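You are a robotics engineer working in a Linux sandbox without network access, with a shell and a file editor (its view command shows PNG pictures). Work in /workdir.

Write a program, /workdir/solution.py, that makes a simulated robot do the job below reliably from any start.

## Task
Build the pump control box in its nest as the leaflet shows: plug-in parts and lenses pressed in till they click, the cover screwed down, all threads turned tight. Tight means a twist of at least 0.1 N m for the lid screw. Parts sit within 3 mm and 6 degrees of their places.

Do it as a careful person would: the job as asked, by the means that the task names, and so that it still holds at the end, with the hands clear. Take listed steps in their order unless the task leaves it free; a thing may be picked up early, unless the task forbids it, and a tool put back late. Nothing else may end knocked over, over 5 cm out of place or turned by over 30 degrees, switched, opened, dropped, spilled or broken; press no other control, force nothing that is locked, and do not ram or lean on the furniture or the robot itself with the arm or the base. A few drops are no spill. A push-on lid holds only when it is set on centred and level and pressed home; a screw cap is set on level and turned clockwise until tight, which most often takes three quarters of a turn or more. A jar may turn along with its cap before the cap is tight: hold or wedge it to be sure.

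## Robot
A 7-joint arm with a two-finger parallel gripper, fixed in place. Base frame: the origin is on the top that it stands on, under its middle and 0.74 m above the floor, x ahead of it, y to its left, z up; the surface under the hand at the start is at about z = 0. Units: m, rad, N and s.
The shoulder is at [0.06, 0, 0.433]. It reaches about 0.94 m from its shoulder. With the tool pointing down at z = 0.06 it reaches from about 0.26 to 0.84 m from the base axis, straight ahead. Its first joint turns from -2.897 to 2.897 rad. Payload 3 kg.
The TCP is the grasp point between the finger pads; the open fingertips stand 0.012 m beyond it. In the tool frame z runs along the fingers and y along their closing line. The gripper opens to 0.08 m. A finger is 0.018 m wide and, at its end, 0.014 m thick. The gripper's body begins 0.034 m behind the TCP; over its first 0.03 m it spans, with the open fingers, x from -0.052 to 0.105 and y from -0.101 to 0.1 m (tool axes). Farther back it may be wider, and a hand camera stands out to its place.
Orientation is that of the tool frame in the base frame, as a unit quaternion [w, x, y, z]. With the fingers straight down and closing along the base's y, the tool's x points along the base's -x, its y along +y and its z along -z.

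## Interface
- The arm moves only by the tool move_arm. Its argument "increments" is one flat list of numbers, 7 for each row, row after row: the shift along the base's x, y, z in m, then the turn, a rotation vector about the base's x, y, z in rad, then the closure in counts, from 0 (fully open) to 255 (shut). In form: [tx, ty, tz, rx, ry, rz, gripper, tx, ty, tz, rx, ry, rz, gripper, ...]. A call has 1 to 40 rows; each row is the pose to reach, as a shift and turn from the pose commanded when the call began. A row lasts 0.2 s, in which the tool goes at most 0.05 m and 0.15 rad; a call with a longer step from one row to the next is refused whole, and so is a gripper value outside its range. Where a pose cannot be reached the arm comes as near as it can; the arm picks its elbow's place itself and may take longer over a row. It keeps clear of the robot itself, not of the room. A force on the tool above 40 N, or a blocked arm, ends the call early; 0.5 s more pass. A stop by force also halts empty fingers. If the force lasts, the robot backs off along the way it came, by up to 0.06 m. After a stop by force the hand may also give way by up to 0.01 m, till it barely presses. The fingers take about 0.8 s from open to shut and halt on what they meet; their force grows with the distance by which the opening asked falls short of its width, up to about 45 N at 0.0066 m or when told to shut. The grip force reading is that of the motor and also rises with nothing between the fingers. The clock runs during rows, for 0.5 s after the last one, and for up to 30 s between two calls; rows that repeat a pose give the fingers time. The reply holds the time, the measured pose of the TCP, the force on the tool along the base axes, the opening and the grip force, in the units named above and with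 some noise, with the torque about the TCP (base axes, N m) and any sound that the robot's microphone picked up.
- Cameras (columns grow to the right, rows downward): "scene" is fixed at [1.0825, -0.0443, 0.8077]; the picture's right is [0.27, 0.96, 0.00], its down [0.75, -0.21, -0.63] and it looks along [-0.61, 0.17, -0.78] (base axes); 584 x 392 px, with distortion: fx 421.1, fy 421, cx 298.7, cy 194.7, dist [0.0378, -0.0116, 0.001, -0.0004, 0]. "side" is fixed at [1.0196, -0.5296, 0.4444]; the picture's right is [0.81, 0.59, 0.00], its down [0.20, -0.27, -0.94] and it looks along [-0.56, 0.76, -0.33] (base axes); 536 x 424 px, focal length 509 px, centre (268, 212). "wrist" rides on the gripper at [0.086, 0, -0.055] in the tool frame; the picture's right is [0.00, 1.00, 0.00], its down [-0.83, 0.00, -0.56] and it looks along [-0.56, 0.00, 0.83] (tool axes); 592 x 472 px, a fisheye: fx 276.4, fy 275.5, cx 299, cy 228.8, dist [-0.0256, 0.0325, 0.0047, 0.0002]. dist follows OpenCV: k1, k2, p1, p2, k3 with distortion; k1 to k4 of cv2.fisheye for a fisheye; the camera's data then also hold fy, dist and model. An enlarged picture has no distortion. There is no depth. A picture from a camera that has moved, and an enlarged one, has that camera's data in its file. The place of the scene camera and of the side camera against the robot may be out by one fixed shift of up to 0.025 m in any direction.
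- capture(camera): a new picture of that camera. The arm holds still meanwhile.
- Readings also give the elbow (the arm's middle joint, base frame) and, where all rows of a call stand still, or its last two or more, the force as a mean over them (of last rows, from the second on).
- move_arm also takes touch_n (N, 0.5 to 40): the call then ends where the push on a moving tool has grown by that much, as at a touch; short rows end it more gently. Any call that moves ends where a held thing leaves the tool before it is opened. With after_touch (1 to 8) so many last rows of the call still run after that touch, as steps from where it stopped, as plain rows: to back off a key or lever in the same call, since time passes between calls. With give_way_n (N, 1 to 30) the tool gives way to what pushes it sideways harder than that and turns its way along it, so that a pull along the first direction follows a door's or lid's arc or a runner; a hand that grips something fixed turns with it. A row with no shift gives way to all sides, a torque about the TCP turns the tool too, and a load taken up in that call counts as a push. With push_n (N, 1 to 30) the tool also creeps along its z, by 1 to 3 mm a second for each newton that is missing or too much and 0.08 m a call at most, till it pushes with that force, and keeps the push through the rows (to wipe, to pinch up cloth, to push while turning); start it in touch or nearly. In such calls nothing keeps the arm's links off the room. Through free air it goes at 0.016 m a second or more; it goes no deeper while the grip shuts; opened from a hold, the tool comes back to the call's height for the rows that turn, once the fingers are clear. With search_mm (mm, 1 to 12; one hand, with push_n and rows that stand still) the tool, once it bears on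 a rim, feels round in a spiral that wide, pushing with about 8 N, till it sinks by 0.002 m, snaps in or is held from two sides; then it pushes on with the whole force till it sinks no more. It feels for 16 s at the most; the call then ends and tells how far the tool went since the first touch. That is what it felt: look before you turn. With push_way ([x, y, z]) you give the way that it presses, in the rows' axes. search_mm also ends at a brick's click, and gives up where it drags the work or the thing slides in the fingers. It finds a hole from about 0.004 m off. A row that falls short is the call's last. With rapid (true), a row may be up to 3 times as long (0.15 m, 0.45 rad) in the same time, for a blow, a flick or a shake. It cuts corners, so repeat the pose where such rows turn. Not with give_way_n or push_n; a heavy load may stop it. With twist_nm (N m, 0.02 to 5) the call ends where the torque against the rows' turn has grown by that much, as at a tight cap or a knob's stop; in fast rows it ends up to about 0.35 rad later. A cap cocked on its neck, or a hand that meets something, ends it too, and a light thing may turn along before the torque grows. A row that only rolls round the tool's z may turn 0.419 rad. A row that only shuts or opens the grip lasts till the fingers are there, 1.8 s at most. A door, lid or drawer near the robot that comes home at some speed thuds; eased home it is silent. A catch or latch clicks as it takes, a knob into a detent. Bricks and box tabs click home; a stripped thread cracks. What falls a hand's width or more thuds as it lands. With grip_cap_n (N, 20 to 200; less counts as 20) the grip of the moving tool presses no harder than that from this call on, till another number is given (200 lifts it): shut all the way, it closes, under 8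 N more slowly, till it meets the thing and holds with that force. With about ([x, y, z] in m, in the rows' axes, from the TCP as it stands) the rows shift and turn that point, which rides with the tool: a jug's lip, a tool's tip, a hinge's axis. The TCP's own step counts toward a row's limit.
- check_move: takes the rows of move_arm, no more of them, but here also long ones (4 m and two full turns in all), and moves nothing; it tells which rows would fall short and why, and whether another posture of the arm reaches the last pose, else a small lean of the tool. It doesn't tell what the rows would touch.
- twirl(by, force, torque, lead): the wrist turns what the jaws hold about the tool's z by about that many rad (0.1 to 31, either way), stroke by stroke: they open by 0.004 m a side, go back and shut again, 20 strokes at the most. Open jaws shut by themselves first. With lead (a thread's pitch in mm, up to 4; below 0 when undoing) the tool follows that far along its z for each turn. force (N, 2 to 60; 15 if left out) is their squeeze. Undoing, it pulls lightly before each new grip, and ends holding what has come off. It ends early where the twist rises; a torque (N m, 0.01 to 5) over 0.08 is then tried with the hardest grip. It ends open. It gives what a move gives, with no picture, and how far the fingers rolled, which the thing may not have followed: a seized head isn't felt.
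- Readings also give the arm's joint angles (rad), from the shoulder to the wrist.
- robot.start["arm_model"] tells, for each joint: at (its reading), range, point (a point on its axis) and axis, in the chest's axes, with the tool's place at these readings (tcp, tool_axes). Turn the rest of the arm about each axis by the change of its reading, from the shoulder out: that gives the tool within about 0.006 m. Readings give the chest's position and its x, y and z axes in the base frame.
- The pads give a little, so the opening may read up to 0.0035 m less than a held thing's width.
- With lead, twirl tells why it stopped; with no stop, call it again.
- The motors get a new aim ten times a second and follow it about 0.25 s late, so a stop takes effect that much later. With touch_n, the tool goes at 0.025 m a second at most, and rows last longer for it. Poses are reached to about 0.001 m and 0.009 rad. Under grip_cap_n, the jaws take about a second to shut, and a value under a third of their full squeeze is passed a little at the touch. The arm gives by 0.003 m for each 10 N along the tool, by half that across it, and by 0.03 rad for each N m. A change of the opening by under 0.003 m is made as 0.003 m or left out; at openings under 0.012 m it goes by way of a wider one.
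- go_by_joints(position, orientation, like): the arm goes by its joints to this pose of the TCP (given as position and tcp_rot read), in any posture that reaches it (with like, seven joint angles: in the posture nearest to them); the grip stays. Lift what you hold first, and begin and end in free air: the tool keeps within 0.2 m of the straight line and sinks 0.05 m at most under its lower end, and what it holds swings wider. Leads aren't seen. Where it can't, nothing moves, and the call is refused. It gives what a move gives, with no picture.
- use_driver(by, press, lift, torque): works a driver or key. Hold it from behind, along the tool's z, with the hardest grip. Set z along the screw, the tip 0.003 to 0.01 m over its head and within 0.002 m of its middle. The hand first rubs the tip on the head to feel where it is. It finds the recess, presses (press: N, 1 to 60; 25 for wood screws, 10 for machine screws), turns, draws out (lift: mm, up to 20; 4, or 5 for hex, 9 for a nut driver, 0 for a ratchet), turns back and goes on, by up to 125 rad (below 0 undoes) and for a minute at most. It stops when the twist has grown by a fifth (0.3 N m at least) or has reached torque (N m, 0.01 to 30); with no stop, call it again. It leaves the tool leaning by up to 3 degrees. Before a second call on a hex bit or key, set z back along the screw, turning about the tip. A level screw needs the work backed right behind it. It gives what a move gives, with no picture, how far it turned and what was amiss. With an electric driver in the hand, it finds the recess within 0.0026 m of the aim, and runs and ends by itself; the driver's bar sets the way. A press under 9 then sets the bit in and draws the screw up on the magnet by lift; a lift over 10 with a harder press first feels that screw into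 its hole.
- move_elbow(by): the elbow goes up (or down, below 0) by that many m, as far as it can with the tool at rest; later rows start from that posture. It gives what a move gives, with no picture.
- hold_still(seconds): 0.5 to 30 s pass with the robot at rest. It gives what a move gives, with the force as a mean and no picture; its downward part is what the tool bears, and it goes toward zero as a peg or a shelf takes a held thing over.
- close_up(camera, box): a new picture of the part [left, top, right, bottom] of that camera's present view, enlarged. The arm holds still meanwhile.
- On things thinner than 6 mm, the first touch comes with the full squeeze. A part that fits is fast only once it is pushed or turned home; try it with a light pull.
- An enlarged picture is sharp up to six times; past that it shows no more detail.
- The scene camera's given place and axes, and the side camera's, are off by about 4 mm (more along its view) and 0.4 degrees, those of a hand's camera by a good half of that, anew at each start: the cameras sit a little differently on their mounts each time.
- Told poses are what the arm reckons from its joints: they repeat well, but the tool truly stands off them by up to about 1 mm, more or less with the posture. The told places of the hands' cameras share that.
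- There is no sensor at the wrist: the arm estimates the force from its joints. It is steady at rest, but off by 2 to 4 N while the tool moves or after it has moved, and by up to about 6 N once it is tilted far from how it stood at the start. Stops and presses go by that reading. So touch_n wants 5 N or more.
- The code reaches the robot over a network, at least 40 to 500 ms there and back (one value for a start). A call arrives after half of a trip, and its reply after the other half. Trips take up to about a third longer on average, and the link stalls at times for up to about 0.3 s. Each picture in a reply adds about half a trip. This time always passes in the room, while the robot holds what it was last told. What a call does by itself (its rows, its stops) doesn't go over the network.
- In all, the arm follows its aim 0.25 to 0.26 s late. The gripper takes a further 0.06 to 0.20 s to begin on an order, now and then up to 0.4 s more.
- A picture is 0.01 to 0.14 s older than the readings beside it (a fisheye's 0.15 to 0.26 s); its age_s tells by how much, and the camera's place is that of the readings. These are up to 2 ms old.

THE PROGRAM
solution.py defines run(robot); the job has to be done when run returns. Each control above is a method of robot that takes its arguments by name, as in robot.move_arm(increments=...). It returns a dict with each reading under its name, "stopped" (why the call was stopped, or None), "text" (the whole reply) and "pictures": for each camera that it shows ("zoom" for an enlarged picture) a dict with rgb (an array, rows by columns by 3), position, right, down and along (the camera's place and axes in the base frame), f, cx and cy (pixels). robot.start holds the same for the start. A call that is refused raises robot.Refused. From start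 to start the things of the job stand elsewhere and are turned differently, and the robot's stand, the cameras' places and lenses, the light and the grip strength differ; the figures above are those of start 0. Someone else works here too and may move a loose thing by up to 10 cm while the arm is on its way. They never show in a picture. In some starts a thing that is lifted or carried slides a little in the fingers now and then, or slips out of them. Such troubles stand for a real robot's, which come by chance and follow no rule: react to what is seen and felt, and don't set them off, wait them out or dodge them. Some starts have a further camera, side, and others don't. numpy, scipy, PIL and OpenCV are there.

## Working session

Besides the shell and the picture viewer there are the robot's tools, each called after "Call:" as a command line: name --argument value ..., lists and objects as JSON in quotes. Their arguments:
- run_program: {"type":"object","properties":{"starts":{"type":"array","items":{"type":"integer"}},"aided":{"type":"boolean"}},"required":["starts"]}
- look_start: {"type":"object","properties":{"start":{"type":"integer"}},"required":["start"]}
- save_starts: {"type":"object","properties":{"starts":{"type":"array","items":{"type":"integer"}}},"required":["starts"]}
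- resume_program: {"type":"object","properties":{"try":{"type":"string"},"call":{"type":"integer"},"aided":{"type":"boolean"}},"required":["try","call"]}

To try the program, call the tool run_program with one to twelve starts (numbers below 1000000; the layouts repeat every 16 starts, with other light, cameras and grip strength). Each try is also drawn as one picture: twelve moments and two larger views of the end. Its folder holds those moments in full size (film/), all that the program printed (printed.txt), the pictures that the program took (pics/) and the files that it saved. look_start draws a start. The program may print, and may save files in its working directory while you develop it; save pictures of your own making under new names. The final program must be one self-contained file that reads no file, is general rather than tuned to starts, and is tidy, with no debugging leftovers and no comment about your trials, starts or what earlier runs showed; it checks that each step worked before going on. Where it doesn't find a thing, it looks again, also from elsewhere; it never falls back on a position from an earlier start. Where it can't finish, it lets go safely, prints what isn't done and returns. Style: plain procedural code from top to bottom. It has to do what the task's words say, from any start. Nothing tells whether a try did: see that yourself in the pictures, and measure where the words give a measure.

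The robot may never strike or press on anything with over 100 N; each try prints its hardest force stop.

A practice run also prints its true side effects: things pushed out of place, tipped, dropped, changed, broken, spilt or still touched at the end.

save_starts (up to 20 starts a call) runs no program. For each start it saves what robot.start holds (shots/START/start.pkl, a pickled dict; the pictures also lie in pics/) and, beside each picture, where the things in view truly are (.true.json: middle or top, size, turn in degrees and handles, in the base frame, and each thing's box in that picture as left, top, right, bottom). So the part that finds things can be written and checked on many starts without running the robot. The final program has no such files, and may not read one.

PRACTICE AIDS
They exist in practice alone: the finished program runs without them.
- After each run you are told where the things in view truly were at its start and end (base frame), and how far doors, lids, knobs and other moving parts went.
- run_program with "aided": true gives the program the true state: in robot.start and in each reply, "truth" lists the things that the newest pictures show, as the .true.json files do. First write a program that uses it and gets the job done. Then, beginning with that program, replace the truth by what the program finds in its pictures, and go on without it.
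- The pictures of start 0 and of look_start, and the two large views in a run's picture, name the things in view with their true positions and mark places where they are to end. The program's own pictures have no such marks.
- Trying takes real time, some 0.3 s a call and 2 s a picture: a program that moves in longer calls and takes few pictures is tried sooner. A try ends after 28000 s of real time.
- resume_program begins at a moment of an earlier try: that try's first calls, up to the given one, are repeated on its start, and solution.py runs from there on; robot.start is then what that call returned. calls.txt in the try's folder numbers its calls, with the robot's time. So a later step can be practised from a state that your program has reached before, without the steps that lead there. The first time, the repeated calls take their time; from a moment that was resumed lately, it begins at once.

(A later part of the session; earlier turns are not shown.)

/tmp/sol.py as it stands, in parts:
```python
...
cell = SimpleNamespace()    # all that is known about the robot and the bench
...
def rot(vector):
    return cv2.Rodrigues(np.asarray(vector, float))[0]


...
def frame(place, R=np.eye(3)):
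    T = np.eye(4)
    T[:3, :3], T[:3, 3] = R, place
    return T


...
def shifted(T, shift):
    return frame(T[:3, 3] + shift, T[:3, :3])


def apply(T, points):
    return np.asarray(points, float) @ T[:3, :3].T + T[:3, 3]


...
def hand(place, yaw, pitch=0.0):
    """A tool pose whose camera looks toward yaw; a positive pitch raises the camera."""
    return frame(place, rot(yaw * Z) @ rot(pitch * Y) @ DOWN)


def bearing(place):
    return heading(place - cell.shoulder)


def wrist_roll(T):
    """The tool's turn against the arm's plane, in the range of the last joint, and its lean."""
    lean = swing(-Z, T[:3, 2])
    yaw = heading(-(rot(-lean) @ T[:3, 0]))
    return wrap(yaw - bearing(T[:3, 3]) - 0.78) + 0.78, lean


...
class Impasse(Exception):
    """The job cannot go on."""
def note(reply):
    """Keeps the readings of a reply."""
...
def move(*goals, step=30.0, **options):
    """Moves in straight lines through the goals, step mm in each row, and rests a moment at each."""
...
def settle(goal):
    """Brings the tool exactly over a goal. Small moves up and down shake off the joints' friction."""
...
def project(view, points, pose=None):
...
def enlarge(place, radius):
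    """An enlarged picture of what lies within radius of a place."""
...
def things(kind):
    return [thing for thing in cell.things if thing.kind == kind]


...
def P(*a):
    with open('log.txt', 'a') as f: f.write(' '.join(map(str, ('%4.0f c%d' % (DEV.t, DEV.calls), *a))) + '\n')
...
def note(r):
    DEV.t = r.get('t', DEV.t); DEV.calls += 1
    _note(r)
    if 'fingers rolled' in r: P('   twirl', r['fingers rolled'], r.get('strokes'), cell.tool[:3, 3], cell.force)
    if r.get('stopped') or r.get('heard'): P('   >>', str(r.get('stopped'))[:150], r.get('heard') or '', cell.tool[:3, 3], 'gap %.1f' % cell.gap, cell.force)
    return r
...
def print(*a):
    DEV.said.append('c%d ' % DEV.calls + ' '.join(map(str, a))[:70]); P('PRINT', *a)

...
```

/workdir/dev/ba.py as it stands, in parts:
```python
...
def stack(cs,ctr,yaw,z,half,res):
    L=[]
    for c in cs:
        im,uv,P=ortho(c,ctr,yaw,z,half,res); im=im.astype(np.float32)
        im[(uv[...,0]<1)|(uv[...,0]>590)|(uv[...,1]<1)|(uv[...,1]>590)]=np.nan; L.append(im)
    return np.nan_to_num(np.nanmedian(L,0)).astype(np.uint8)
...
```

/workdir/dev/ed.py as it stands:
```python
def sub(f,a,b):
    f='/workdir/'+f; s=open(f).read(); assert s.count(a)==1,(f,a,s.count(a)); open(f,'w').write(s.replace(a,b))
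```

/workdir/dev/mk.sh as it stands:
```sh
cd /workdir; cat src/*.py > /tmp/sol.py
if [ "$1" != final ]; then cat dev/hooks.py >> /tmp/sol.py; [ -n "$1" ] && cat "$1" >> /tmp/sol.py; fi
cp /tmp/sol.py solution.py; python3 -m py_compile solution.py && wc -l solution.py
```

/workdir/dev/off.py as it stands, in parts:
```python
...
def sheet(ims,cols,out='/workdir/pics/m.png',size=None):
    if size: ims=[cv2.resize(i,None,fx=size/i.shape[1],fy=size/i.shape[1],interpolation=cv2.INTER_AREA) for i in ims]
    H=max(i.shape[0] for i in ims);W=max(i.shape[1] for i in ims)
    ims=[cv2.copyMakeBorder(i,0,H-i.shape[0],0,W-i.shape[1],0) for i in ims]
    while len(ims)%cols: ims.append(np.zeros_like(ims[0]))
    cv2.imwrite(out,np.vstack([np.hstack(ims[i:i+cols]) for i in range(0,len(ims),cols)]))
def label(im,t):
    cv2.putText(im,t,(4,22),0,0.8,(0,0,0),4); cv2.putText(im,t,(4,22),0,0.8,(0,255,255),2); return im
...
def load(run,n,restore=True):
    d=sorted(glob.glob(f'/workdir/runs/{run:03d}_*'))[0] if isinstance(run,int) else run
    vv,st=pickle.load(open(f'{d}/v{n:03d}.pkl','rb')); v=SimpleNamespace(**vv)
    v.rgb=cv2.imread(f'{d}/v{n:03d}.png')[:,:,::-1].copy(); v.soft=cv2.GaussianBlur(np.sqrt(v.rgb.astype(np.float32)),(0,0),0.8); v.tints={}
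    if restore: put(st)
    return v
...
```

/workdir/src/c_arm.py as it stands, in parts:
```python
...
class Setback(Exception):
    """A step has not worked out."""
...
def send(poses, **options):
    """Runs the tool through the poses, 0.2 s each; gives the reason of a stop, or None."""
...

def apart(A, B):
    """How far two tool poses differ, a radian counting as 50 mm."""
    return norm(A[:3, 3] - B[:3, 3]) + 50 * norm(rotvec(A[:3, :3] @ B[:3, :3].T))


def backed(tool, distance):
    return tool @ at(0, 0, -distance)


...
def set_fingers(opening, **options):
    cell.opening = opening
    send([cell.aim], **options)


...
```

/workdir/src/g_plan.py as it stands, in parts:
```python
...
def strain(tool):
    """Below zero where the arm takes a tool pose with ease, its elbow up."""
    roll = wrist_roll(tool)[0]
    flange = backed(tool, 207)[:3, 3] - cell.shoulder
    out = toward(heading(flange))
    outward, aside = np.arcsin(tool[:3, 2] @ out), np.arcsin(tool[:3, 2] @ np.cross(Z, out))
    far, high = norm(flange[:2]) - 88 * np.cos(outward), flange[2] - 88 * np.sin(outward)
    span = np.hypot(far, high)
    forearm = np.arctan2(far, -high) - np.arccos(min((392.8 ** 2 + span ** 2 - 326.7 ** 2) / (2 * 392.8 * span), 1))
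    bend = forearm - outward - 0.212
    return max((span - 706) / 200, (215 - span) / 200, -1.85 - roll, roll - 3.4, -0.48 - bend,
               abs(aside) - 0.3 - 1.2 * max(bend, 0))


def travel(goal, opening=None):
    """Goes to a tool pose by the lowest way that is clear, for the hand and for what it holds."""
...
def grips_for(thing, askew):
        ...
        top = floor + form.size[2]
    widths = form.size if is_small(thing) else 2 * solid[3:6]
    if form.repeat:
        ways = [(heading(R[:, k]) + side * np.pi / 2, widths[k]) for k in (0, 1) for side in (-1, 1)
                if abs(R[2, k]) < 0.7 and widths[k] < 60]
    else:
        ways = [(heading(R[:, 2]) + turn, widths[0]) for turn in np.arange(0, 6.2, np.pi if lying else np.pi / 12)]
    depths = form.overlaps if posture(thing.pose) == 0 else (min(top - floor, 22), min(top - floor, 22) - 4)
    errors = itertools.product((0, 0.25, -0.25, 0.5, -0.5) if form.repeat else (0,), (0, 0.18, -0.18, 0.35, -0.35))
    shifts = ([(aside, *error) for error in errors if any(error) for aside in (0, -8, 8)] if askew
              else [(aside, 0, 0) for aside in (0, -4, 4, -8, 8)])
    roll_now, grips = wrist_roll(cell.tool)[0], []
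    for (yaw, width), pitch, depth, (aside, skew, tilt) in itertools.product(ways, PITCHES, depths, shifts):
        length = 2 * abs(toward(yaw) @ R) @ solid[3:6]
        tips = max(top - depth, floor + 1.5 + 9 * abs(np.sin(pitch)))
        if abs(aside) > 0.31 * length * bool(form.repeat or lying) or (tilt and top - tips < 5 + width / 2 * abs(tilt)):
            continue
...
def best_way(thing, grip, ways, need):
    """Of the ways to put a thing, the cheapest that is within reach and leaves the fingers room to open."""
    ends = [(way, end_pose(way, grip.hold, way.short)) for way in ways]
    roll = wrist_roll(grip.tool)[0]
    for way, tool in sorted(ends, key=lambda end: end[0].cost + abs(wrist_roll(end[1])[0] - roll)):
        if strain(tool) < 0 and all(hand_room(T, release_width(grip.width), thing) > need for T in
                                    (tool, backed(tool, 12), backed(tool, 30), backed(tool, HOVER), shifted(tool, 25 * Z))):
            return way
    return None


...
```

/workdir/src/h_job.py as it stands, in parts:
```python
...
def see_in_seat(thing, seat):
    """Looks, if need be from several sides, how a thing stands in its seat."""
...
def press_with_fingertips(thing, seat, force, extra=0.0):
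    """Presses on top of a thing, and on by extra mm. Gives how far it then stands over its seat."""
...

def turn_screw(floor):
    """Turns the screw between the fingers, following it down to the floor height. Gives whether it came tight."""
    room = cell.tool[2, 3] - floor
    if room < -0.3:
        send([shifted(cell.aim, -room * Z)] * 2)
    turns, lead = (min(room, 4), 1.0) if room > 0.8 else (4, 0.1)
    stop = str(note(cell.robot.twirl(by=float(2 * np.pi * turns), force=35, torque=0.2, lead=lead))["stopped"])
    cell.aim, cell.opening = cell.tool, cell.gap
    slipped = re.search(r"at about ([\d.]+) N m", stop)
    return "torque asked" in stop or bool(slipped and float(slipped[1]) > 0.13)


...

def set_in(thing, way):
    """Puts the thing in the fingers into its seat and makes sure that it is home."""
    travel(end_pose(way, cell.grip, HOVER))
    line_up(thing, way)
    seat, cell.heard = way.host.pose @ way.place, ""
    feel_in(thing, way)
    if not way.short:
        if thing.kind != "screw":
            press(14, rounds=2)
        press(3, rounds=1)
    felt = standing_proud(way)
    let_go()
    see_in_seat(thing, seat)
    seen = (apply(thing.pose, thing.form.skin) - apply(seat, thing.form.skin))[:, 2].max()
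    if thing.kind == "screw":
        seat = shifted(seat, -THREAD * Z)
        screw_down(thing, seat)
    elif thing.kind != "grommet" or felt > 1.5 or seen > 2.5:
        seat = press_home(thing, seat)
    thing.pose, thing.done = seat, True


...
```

View /workdir/pics/m.png

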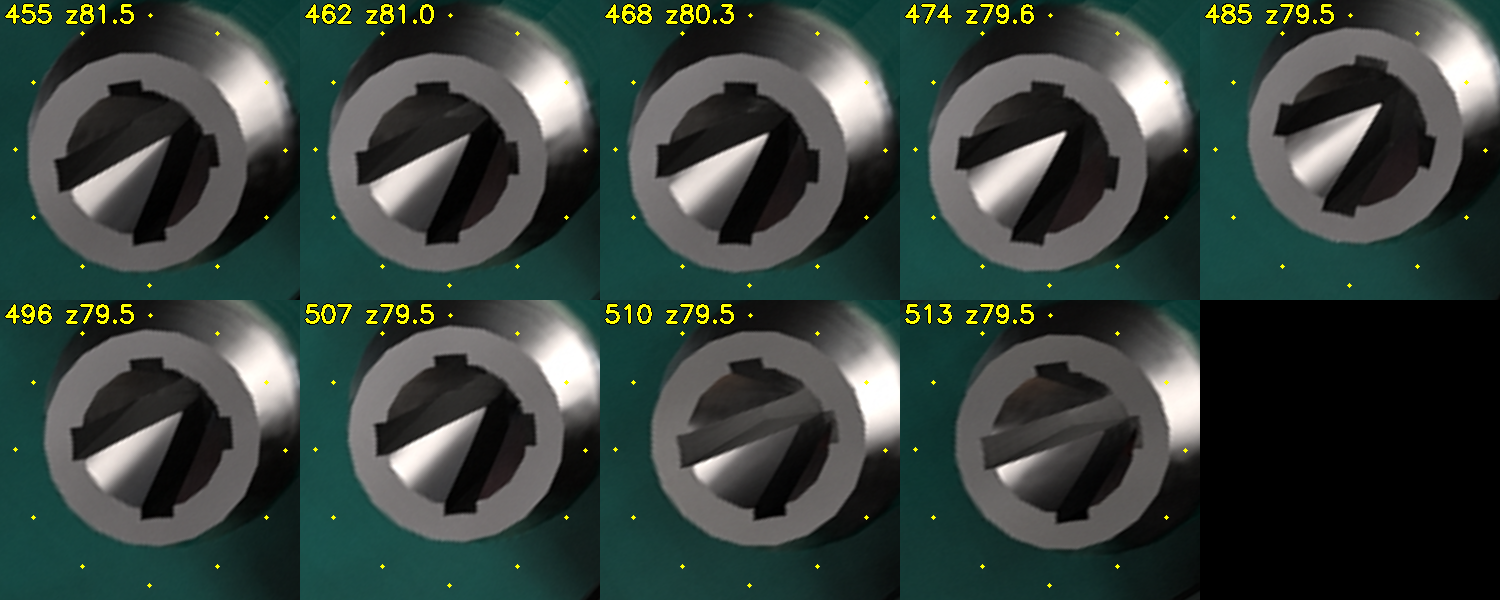

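```bash
cd /workdir; cat > /tmp/x1.py <<'E'
def screw_down(thing, seat):
    head = seat[:3, 3] + (thing.form.size[2] - 3.2 + 12) * Z
    tool = hand(head, bearing(head) + 3.2)
    travel(shifted(tool, 40 * Z), 19)
    settle(shifted(tool, 10 * Z))
    move(tool, step=2, touch_n=8)
    def raw(rows, **k):
        r = note(cell.robot.move_arm(increments=[float(x) for row in rows for x in row], **k)); return r
    def pic(tag):
        cell.aim = cell.tool; cell.opening = 19; v = enlarge(seat[:3,3]+24*Z, 15); P('PIC', v.n, tag)
    def stroke(cap, a, step=0.4, look=True):
        raw([[0]*6+[255]], grip_cap_n=cap); n = int(round(abs(a) / step)); r = raw([[0,0,0,0,0,-a*k/n,255] for k in range(1,n+1)]); g = (cell.gap, r['grasp_force'], cell.tool[2,3])
        raw([[0]*6+[195]]); n = int(np.ceil(abs(a)/0.4)); raw([[0,0,0,0,0,a*k/n,195] for k in range(1,n+1)])
        if look: pic('cap%d_%.1f_%.2f_g%.1f_F%.0f_z%.1f' % (cap, a, step, *g))
    for s in range(5): stroke(20, 4.8, look=s == 4)
    for a in (0.6, 0.6, 1.0, 1.0): stroke(20, a, 0.2)
    for a in (0.6, 1.0): stroke(30, a, 0.2)
    for a in (0.6, 1.0, 1.0): stroke(200, a, 0.2)
    stroke(200, 0.6, 0.03)
    for tq in (0.2, 0.3):
        r = note(cell.robot.twirl(by=3, force=45, torque=tq, lead=0.1)); pic('twirl%.1f' % tq)
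    stroke(200, 1.0, 0.2)
    stroke(20, -0.3, 0.1)
    stroke(30, -0.3, 0.1)
    stroke(200, -0.3, 0.1)
    raise Impasse('done')
E
python3 dev/res.py 22 392 /tmp/x1.py; cat > dev/heads.py <<'E'
exec(open('/workdir/dev/off.py').read())
import re
run=int(sys.argv[1]); ims=[]
for n,tag in re.findall(r'PIC (\d+) (\S+)',open(glob.glob(f'/workdir/runs/{run:03d}*/log.txt')[0]).read()):
    v=load(run,int(n)); c=apply(things('cover')[0].pose,(-86,0,46)); a,b=np.meshgrid(np.arange(-8,8,.05),np.arange(8,-8,-.05))
    im=cv2.remap(v.rgb,project(v,c+np.stack([a,b,0*a],-1)).astype(np.float32),None,cv2.INTER_CUBIC); g=im.min(2).astype(np.float32)
    ring=((np.hypot(a,b)>3.4)&(np.hypot(a,b)<4.2)).astype(np.float32)-0.6*((np.hypot(a,b)>4.5)&(np.hypot(a,b)<5.0))-0.6*((np.hypot(a,b)>2.3)&(np.hypot(a,b)<2.7))
    s=cv2.filter2D(np.minimum(g,np.percentile(g,80)),-1,ring[50:-49,50:-49].astype(np.float32))[110:-110,110:-110]; y,x=np.array(np.unravel_index(s.argmax(),s.shape))+110
    t=np.radians(np.arange(360)); prof=np.mean([cv2.remap(g,(x+r/.05*np.cos(t))[None].astype(np.float32),(y-r/.05*np.sin(t))[None].astype(np.float32),cv2.INTER_LINEAR)[0] for r in (2.95,3.05,3.15)],0)
    ang=np.degrees(np.angle(-(prof*np.exp(4j*t)).sum()))/4; print(n,tag,'%.1f'%ang); ims.append(label(im[:,:,::-1].copy(),n))
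sheet(ims,6,size=220)
E
```

```text
1541 solution.py
022_start2
```

Call:
resume_program --try "022_start2" --call 392

```text
start 2: the program ran to its end; ended at 1022 s after 176 calls; force stops 0; side effects: none; picture: runs/027_start2/film.png
truly, at the start (base frame, m): cable grommet middle [0.401, 0.135, 0.009], turned -35.0 degrees; cable grommet middle [0.255, 0.172, 0.009], turned 11.0 degrees; cable grommet middle [0.191, 0.127, 0.009], turned -12.0 degrees; control board middle [0.232, 0.275, 0.014], turned 0.0 degrees; control box cover middle [0.008, 0.404, 0.029], turned 12.0 degrees; mains plug middle [0.611, 0.164, 0.013], turned -24.0 degrees; motor plug middle [0.668, 0.192, 0.013], turned 26.0 degrees; sensor plug middle [0.628, 0.05, 0.013], turned -16.0 degrees; fuse carrier middle [0.684, 0.123, 0.012], turned 16.0 degrees; fuse carrier middle [0.844, 0.099, 0.012], turned 18.0 degrees; motor relay middle [0.607, 0.252, 0.018], turned -11.0 degrees; program module middle [0.614, 0.124, 0.016], turned 9.0 degrees; plug-in capacitor middle [0.76, 0.23, 0.022], turned -16.0 degrees; green lamp lens middle [0.625, 0.3, 0.014], turned 0.0 degrees; red lamp lens middle [0.67, 0.3, 0.014], turned 0.0 degrees; lid screw middle [0.715, 0.3, 0.016], turned 0.0 degrees
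truly, at the end (base frame, m): cable grommet middle [0.403, 0.19, 0.023], turned 0.0 degrees; cable grommet middle [0.45, 0.19, 0.023], turned 0.0 degrees; cable grommet middle [0.496, 0.19, 0.023], turned 180.0 degrees; control board middle [0.45, 0.273, 0.034], turned 0.0 degrees; control box cover middle [0.45, 0.264, 0.061], turned 0.0 degrees; mains plug middle [0.404, 0.233, 0.035], turned 0.0 degrees; motor plug middle [0.45, 0.233, 0.035], turned 0.0 degrees; sensor plug middle [0.496, 0.233, 0.036], turned 0.0 degrees; fuse carrier middle [0.496, 0.269, 0.035], turned 0.0 degrees; fuse carrier middle [0.404, 0.269, 0.036], turned 0.0 degrees; motor relay middle [0.497, 0.307, 0.041], turned 0.0 degrees; program module middle [0.45, 0.309, 0.038], turned 0.0 degrees; plug-in capacitor middle [0.404, 0.305, 0.044], turned 10.0 degrees; green lamp lens middle [0.625, 0.3, 0.014], turned 0.0 degrees; red lamp lens middle [0.67, 0.3, 0.014], turned 0.0 degrees; lid screw middle [0.364, 0.265, 0.066], turned 7.0 degrees
real 517 c567 Stopped: done. Not built in: screw, screw, green lens, red lens.
```

```bash
cd /workdir; python3 dev/heads.py 27; grep ">>\|  twirl" runs/027*/log.txt | cut -c1-150
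```

```text
476 cap20_4.8_0.40_g9.9_F19_z86.7 -4.7
482 cap20_0.6_0.20_g9.9_F18_z87.2 -38.7
488 cap20_0.6_0.20_g9.9_F18_z87.1 24.0
494 cap20_1.0_0.20_g9.9_F19_z86.9 19.1
500 cap20_1.0_0.20_g9.4_F18_z87.7 14.1
506 cap30_0.6_0.20_g9.6_F27_z87.7 13.8
512 cap30_1.0_0.20_g9.1_F29_z87.7 12.3
518 cap200_0.6_0.20_g9.4_F39_z87.7 7.5
524 cap200_1.0_0.20_g8.8_F38_z87.7 7.1
530 cap200_1.0_0.20_g8.8_F38_z87.7 6.8
536 cap200_0.6_0.03_g9.4_F38_z87.6 6.4
539 twirl0.2 2.2
542 twirl0.3 3.4
548 cap200_1.0_0.20_g8.8_F38_z87.8 3.3
554 cap20_-0.3_0.10_g9.4_F19_z87.7 3.5
560 cap30_-0.3_0.10_g9.4_F27_z87.7 3.4
566 cap200_-0.3_0.10_g9.1_F38_z87.7 6.6
 982 c538    twirl 3.002 5 [363.6 265.3  87.6] [-1.5 -1.1 -0.1]
 994 c541    twirl 3.002 2 [363.5 264.6  87.4] [-1.4 -0.8 -1.2]
```

View /workdir/pics/m.png

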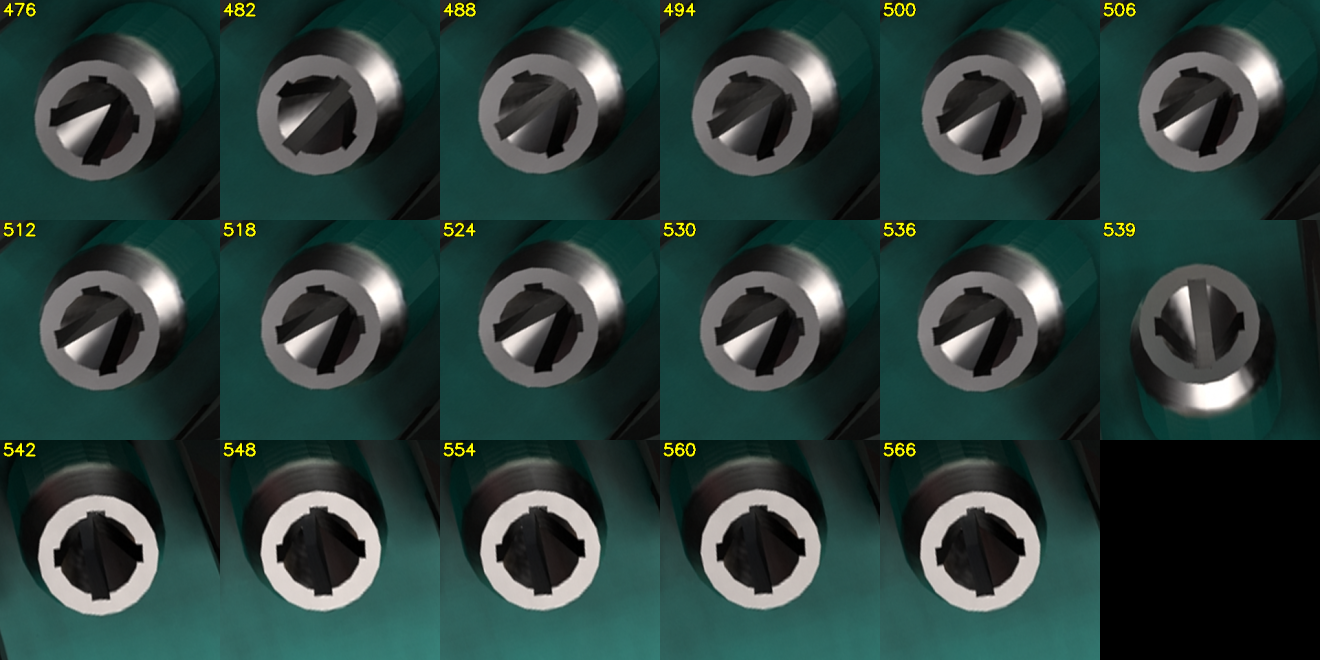

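```bash
cd /workdir; cat >> dev/ed.py <<'E'
def cut(f,a,b,new):
    f='/workdir/'+f; s=open(f).read(); i=s.index(a); j=s.index(b,i+1) if b else len(s); open(f,'w').write(s[:i]+new+s[j:])
E
python3 - <<'E'
exec(open('dev/ed.py').read())
cut('src/h_job.py','def turn_screw','def set_in','''def wind(head, strokes):
    """Turns a screw clockwise with the hardest grip, stroke by stroke. The pads slip once it is tight."""
    tool = hand(head, bearing(head) + 3.2)
    if apart(shifted(cell.tool, (head[2] - cell.tool[2, 3]) * Z), tool) > 3 or cell.tool[2, 3] > head[2] + 3:
        travel(shifted(tool, 25 * Z), 19)
        settle(shifted(tool, 9 * Z))
        move(tool, step=2, touch_n=8)
    for _ in range(strokes):
        set_fingers(0, grip_cap_n=200)
        roll(4.8)
        set_fingers(19)
        roll(-4.8)


def twist_is_felt():
    """Tries the screw between the fingers with a little more than the twist that counts as tight."""
    stop = str(note(cell.robot.twirl(by=3, force=40, torque=0.14, lead=0.1))["stopped"])
    cell.aim, cell.opening = cell.tool, cell.gap
    slipped = re.search(r"at about ([\\d.]+) N m", stop)
    return "torque asked" in stop or bool(slipped and float(slipped[1]) > 0.11)


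def screw_down(thing, seat):
    """Turns the screw that stands in its hole till it is down and tight, the fingertips just clear of the cover."""
    head = seat[:3, 3] + (thing.form.size[2] - 3.3 + 12) * Z
    for strokes in (7, 3, 3, 3):
        wind(head, strokes)
        tight = twist_is_felt()
        set_fingers(19)
        move(backed(cell.aim, 25), step=8)
        if abs(press_with_fingertips(thing, seat, 6)) < 1.0 and tight:
            wind(head, 2)
            move(backed(cell.aim, 40), step=10)
            return
    see_in_seat(thing, seat)
    raise Setback("it does not come tight")


''')
sub('src/h_job.py','''    if apart(shifted(cell.tool, (head[2] - cell.tool[2, 3]) * Z), tool) > 3 or cell.tool[2, 3] > head[2] + 3:
        travel(shifted(tool, 25 * Z), 19)
        settle(shifted(tool, 9 * Z))
        move(tool, step=2, touch_n=8)
''','''    travel(shifted(tool, 25 * Z), 19)
    settle(shifted(tool, 9 * Z))
    move(tool, step=2, touch_n=8)
''')
sub('src/h_job.py','(7, 3, 3, 3)','(6, 3, 3, 3)')
sub('src/c_arm.py','''def apart(A, B):''','''def roll(angle):
    """Turns the upright tool clockwise about itself."""
    for _ in range(2):
        stop = send([frame(cell.aim[:3, 3], rot(-turn * Z) @ cell.aim[:3, :3]) for turn in np.linspace(0, angle / 2, 7)[1:]])
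        if stop:
            raise Setback(stop)


def apart(A, B):''')
sub('src/g_plan.py','''    roll = wrist_roll(tool)[0]
    flange''','''    turn = wrist_roll(tool)[0]
    flange''')
sub('src/g_plan.py','-1.85 - roll, roll - 3.4','-1.85 - turn, turn - 3.4')
sub('src/g_plan.py','''    roll = wrist_roll(grip.tool)[0]
''','''    turn = wrist_roll(grip.tool)[0]
''')
sub('src/g_plan.py','abs(wrist_roll(end[1])[0] - roll)','abs(wrist_roll(end[1])[0] - turn)')
sub('src/g_plan.py','if form.repeat else (0,), (0, 0.18','if form.repeat or lying else (0,), (0, 0.18')
E
sh dev/mk.sh
```

```text
1518 solution.py
```

Call:
run_program --starts '[13,3,0,8]'

```text
start 13: the program ran to its end; ended at 751 s after 327 calls; force stops 0; side effects: none; picture: runs/028_start13/film.png
truly, at the start (base frame, m): cable grommet middle [0.291, 0.109, 0.009], turned 29.0 degrees; cable grommet middle [0.336, 0.127, 0.009], turned -12.0 degrees; cable grommet middle [0.204, 0.1, 0.009], turned 41.0 degrees; control board middle [0.203, 0.305, 0.014], turned -2.0 degrees; control box cover middle [-0.039, 0.303, 0.029], turned 26.0 degrees; mains plug middle [0.537, 0.075, 0.013], turned -1.0 degrees; motor plug middle [0.596, 0.091, 0.013], turned -14.0 degrees; sensor plug middle [0.671, 0.263, 0.013], turned 32.0 degrees; fuse carrier middle [0.701, 0.052, 0.012], turned 26.0 degrees; fuse carrier middle [0.878, 0.187, 0.012], turned 8.0 degrees; motor relay middle [0.606, 0.355, 0.018], turned 13.0 degrees; program module middle [0.73, 0.352, 0.016], turned 17.0 degrees; plug-in capacitor middle [0.776, 0.148, 0.022], turned 0.0 degrees; green lamp lens middle [0.625, 0.3, 0.014], turned 0.0 degrees; red lamp lens middle [0.67, 0.3, 0.014], turned 0.0 degrees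; lid screw middle [0.715, 0.3, 0.016], turned 0.0 degrees
truly, at the end (base frame, m): cable grommet middle [0.45, 0.191, 0.023], turned 0.0 degrees; cable grommet middle [0.404, 0.191, 0.023], turned 0.0 degrees; cable grommet middle [0.496, 0.191, 0.023], turned 0.0 degrees; control board middle [0.451, 0.273, 0.034], turned 0.0 degrees; control box cover middle [-0.039, 0.303, 0.029], turned 26.0 degrees; mains plug middle [0.537, 0.075, 0.013], turned -1.0 degrees; motor plug middle [0.596, 0.091, 0.013], turned -14.0 degrees; sensor plug middle [0.671, 0.263, 0.013], turned 32.0 degrees; fuse carrier middle [0.497, 0.269, 0.034], turned 0.0 degrees; fuse carrier middle [0.878, 0.187, 0.012], turned 8.0 degrees; program module middle [0.451, 0.309, 0.038], turned 0.0 degrees; plug-in capacitor middle [0.405, 0.305, 0.044], turned 28.0 degrees; green lamp lens middle [0.625, 0.3, 0.014], turned 0.0 degrees; red lamp lens middle [0.67, 0.3, 0.014], turned 0.0 degrees; lid screw middle [0.715, 0.3, 0.016], turned 0.0 degrees; lid screw middle [0.76, 0.3, 0.016], turned 0.0 degrees
real 757 m to take it | c326 fuse: there is no room to take it | c327 fuse: there is no room to take it | c327 fuse: there is no room to take it | c327 fuse: there is no room to take it | c327 fuse: there is no room to take it | c327 fuse: there is no room to take it | c327 fuse: there is no room to take it | c327 fuse: there is no room to take it | c327 fuse: there is no room to take it | c327 fuse: there is no room to take it | c327 Stopped: the fuse cannot be built in. Not built in: fuse, sensor plug,

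start 3: the program ran to its end; ended at 1010 s after 557 calls; force stops 1, the hardest at 62 N; side effects: none; picture: runs/028_start3/film.png
truly, at the start (base frame, m): cable grommet middle [0.331, 0.12, 0.009], turned -1.0 degrees; cable grommet middle [0.262, 0.087, 0.009], turned -30.0 degrees; cable grommet middle [0.222, 0.139, 0.009], turned -12.0 degrees; control board middle [0.212, 0.284, 0.014], turned -11.0 degrees; control box cover middle [-0.023, 0.39, 0.029], turned 24.0 degrees; mains plug middle [0.648, 0.156, 0.013], turned -4.0 degrees; motor plug middle [0.624, 0.107, 0.013], turned -19.0 degrees; sensor plug middle [0.751, 0.213, 0.013], turned 6.0 degrees; fuse carrier middle [0.724, 0.13, 0.012], turned -35.0 degrees; fuse carrier middle [0.851, 0.092, 0.012], turned 39.0 degrees; motor relay middle [0.628, 0.258, 0.018], turned -24.0 degrees; program module middle [0.699, 0.247, 0.016], turned 33.0 degrees; plug-in capacitor middle [0.782, 0.128, 0.022], turned -25.0 degrees; green lamp lens middle [0.625, 0.3, 0.014], turned 0.0 degrees; red lamp lens middle [0.67, 0.3, 0.014], turned 0.0 degrees; lid screw middle [0.715, 0.3, 0.016], turned 0.0 degrees
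truly, at the end (base frame, m): cable grommet middle [0.405, 0.191, 0.023], turned 0.0 degrees; cable grommet middle [0.451, 0.191, 0.023], turned 0.0 degrees; cable grommet middle [0.497, 0.191, 0.023], turned -180.0 degrees; control board middle [0.451, 0.273, 0.034], turned 0.0 degrees; control box cover middle [-0.023, 0.39, 0.029], turned 24.0 degrees; mains plug middle [0.648, 0.156, 0.013], turned -4.0 degrees; motor plug middle [0.624, 0.107, 0.013], turned -19.0 degrees; sensor plug middle [0.534, 0.244, 0.024], turned -90.0 degrees; fuse carrier middle [0.497, 0.269, 0.034], turned 0.0 degrees; fuse carrier middle [0.405, 0.269, 0.034], turned 0.0 degrees; motor relay middle [0.497, 0.307, 0.04], turned 0.0 degrees; program module middle [0.451, 0.309, 0.038], turned 0.0 degrees; plug-in capacitor middle [0.405, 0.305, 0.044], turned 4.0 degrees; green lamp lens middle [0.625, 0.3, 0.014], turned 0.0 degrees; red lamp lens middle [0.67, 0.3, 0.014], turned 0.0 degrees; lid screw middle [0.715, 0.3, 0.016], turned 0.0 degrees
real 1007 ave not found it | c410 sensor plug: the fingers have not found it | c419 sensor plug: the fingers have not found it | c428 sensor plug: the fingers have not found it | c454 sensor plug: no grip holds good | c480 sensor plug: no grip holds good | c511 sensor plug: no grip holds good | c536 sensor plug: no grip holds good | c543 sensor plug: the fingers have not found it | c555 sensor plug: the fingers have not found it | c555 Stopped: the sensor plug cannot be built in. Not built in: sensor plug

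start 0: the program ran to its end; ended at 1617 s after 904 calls; force stops 2, the hardest at 59 N; side effects: cb green lens is still touched; picture: runs/028_start0/film.png
truly, at the start (base frame, m): cable grommet middle [0.391, 0.08, 0.009], turned -12.0 degrees; cable grommet middle [0.252, 0.163, 0.009], turned 11.0 degrees; cable grommet middle [0.177, 0.058, 0.009], turned 27.0 degrees; control board middle [0.207, 0.342, 0.014], turned -4.0 degrees; control box cover middle [-0.039, 0.327, 0.029], turned 10.0 degrees; mains plug middle [0.649, 0.135, 0.013], turned 36.0 degrees; motor plug middle [0.575, 0.079, 0.013], turned 10.0 degrees; sensor plug middle [0.754, 0.242, 0.013], turned 25.0 degrees; fuse carrier middle [0.792, 0.14, 0.012], turned 3.0 degrees; fuse carrier middle [0.86, 0.191, 0.012], turned -24.0 degrees; motor relay middle [0.637, 0.234, 0.018], turned 24.0 degrees; program module middle [0.576, 0.142, 0.016], turned -30.0 degrees; plug-in capacitor middle [0.727, 0.13, 0.022], turned -1.0 degrees; green lamp lens middle [0.625, 0.3, 0.014], turned 0.0 degrees; red lamp lens middle [0.67, 0.3, 0.014], turned 0.0 degrees; lid screw middle [0.715, 0.3, 0.016], turned 0.0 degrees
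truly, at the end (base frame, m): cable grommet middle [0.405, 0.191, 0.023], turned 0.0 degrees; cable grommet middle [0.451, 0.19, 0.023], turned 0.0 degrees; cable grommet middle [0.497, 0.19, 0.023], turned 0.0 degrees; control board middle [0.451, 0.273, 0.034], turned 0.0 degrees; control box cover middle [0.451, 0.265, 0.061], turned 0.0 degrees; mains plug middle [0.405, 0.233, 0.035], turned 0.0 degrees; motor plug middle [0.451, 0.233, 0.035], turned 0.0 degrees; sensor plug middle [0.497, 0.233, 0.035], turned 0.0 degrees; fuse carrier middle [0.497, 0.269, 0.034], turned 0.0 degrees; fuse carrier middle [0.405, 0.269, 0.034], turned 0.0 degrees; motor relay middle [0.497, 0.307, 0.04], turned 0.0 degrees; program module middle [0.451, 0.309, 0.038], turned 0.0 degrees; plug-in capacitor middle [0.405, 0.305, 0.044], turned 24.0 degrees; green lamp lens middle [0.812, 0.194, 0.241], turned -153.0 degrees; red lamp lens middle [0.67, 0.3, 0.014], turned 0.0 degrees; lid screw middle [0.364, 0.265, 0.066], turned 1.0 degrees
real 2048 c713 green lens: it is not home | c765 green lens: it is not home | c797 green lens: it is not in its seat | c904 Stopped: nowhere to be seen: green lens. Not built in: green lens, red

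start 8: the program ran to its end; ended at 627 s after 368 calls; force stops 2, the hardest at 47 N; side effects: none; picture: runs/028_start8/film.png
truly, at the start (base frame, m): cable grommet middle [0.293, -0.174, 0.009], turned -65.0 degrees; cable grommet middle [0.248, -0.069, 0.009], turned -49.0 degrees; cable grommet middle [0.255, 0.043, 0.009], turned -3.0 degrees; control board middle [0.364, 0.073, 0.014], turned -52.0 degrees; control box cover middle [0.261, 0.265, 0.029], turned -41.0 degrees; mains plug middle [0.507, -0.338, 0.013], turned -34.0 degrees; motor plug middle [0.551, -0.365, 0.013], turned -30.0 degrees; sensor plug middle [0.734, -0.363, 0.013], turned -23.0 degrees; fuse carrier middle [0.629, -0.459, 0.012], turned -88.0 degrees; fuse carrier middle [0.719, -0.414, 0.012], turned -9.0 degrees; motor relay middle [0.478, -0.292, 0.018], turned -43.0 degrees; program module middle [0.647, -0.302, 0.016], turned -25.0 degrees; plug-in capacitor middle [0.711, -0.204, 0.022], turned -32.0 degrees; green lamp lens middle [0.654, -0.23, 0.014], turned -45.0 degrees; red lamp lens middle [0.686, -0.261, 0.014], turned -45.0 degrees; lid screw middle [0.718, -0.293, 0.016], turned -45.0 degrees
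truly, at the end (base frame, m): cable grommet middle [0.421, -0.151, 0.023], turned -45.0 degrees; cable grommet middle [0.454, -0.184, 0.023], turned -45.0 degrees; cable grommet middle [0.486, -0.216, 0.023], turned 135.0 degrees; control board middle [0.512, -0.126, 0.034], turned -45.0 degrees; control box cover middle [0.261, 0.265, 0.029], turned -41.0 degrees; mains plug middle [0.507, -0.338, 0.013], turned -34.0 degrees; motor plug middle [0.551, -0.365, 0.013], turned -30.0 degrees; sensor plug middle [0.734, -0.363, 0.013], turned -23.0 degrees; fuse carrier middle [0.629, -0.459, 0.012], turned -88.0 degrees; fuse carrier middle [0.719, -0.414, 0.012], turned -9.0 degrees; motor relay middle [0.592, -0.157, 0.036], turned 135.0 degrees; program module middle [0.647, -0.302, 0.016], turned -25.0 degrees; plug-in capacitor middle [0.711, -0.204, 0.022], turned -32.0 degrees; green lamp lens middle [0.654, -0.23, 0.014], turned -45.0 degrees; red lamp lens middle [0.686, -0.261, 0.014], turned -45.0 degrees; lid screw middle [0.718, -0.293, 0.016], turned -45.0 degrees
real 576 c204 relay: stopped in row 2: the force on the tool passed its limit at 47  | c246 relay: stopped in row 2: the force on the tool passed its limit at 41  | c254 relay: the fingers have not found it | c368 Stopped: nowhere to be seen: relay. Not built in: relay, capacitor, mo
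```

```bash
cd /workdir; cat > dev/lg.sh <<'E'
# lg.sh run_dir_glob from_call to_call [width]
awk -v a=$2 -v b=$3 '{c=substr($2,2)+0; if (c>=a && c<=b) print}' /workdir/runs/$1/log.txt | sed 's/; the commanded pose[^[]*/ /; s/askew False //; s/final True short 0//; s/the force on the tool changed by as much as was asked/TOUCH/; s/stopped in row/row/; s/  */ /g' | cut -c1-${4:-170}
E
for s in 13 3 0 8; do echo "--- $s"; grep -h "PRINT\|left the tool\|limit\|MOVED\|LOST" runs/028_start$s/log.txt | sed 's/; the commanded pose[^[]*/ /' | cut -c1-130 | awk '{k=$0; sub(/^ *[0-9]+ c[0-9]+/,"",k); if (k!=l) print; l=k}' | head -16; done
```

```text
--- 13
 360 c157    >> stopped in row 7: the held thing left the tool [288.3 289.5 120.2] gap 0.0 [ 1.3 -0.3  2.8]
 360 c157 PRINT board: stopped in row 7: the held thing left the tool 
 714 c324 PRINT fuse: there is no room to take it
 727 c327 PRINT Stopped: the fuse cannot be built in. Not built in: fuse, sensor plug, motor plug, mains plug, cover, screw, screw
--- 3
  68 c34 scan v33 relay[628 257   0 157]; LOST grommet; sensor plug[752 213   0   6] (7.3s)
 346 c188    >> stopped in row 3: the force on the tool passed its limit at 62 N (the readings are from after the stop) [496.6 307
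 697 c384 PRINT sensor plug: it is not home
 709 c392 PRINT sensor plug: the fingers have not found it
 821 c454 PRINT sensor plug: no grip holds good
 984 c543 PRINT sensor plug: the fingers have not found it
1005 c555 PRINT Stopped: the sensor plug cannot be built in. Not built in: sensor plug, motor plug, mains plug, cover, screw, scre
--- 0
 372 c206    >> stopped in row 3: the force on the tool passed its limit at 59 N (the readings are from after the stop) [498.3 308
1287 c713 PRINT green lens: it is not home
1350 c752    >> stopped in row 5: the force on the tool passed its limit at 51 N (the readings are from after the stop) [424.4 217
1373 c765 PRINT green lens: it is not home
1425 c797 PRINT green lens: it is not in its seat
1616 c904 PRINT Stopped: nowhere to be seen: green lens. Not built in: green lens, red lens.
--- 8
 349 c204    >> stopped in row 2: the force on the tool passed its limit at 47 N (the readings are from after the stop) [ 571.  -1
 349 c204 PRINT relay: stopped in row 2: the force on the tool passed its limit at 47 N (the readings are from after the stop) 
 408 c246    >> stopped in row 2: the force on the tool passed its limit at 41 N (the readings are from after the stop) [ 569.1 -1
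 408 c246 PRINT relay: stopped in row 2: the force on the tool passed its limit at 41 N (the readings are from after the stop) 
 421 c254 PRINT relay: the fingers have not found it
 448 c270 scan v269 MOVED sensor plug[ 614 -185    0   45] (1.1s)
 464 c277 scan v276 MOVED sensor plug[ 613 -177    0   45] (0.3s)
 530 c313 scan v312 MOVED sensor plug[ 615 -185    0 -135] (0.4s)
 544 c322 scan v321 MOVED sensor plug[ 734 -363    0  155] (1.3s)
 626 c368 PRINT Stopped: nowhere to be seen: relay. Not built in: relay, capacitor, module, fuse, fuse, sensor plug, motor plug, m
```

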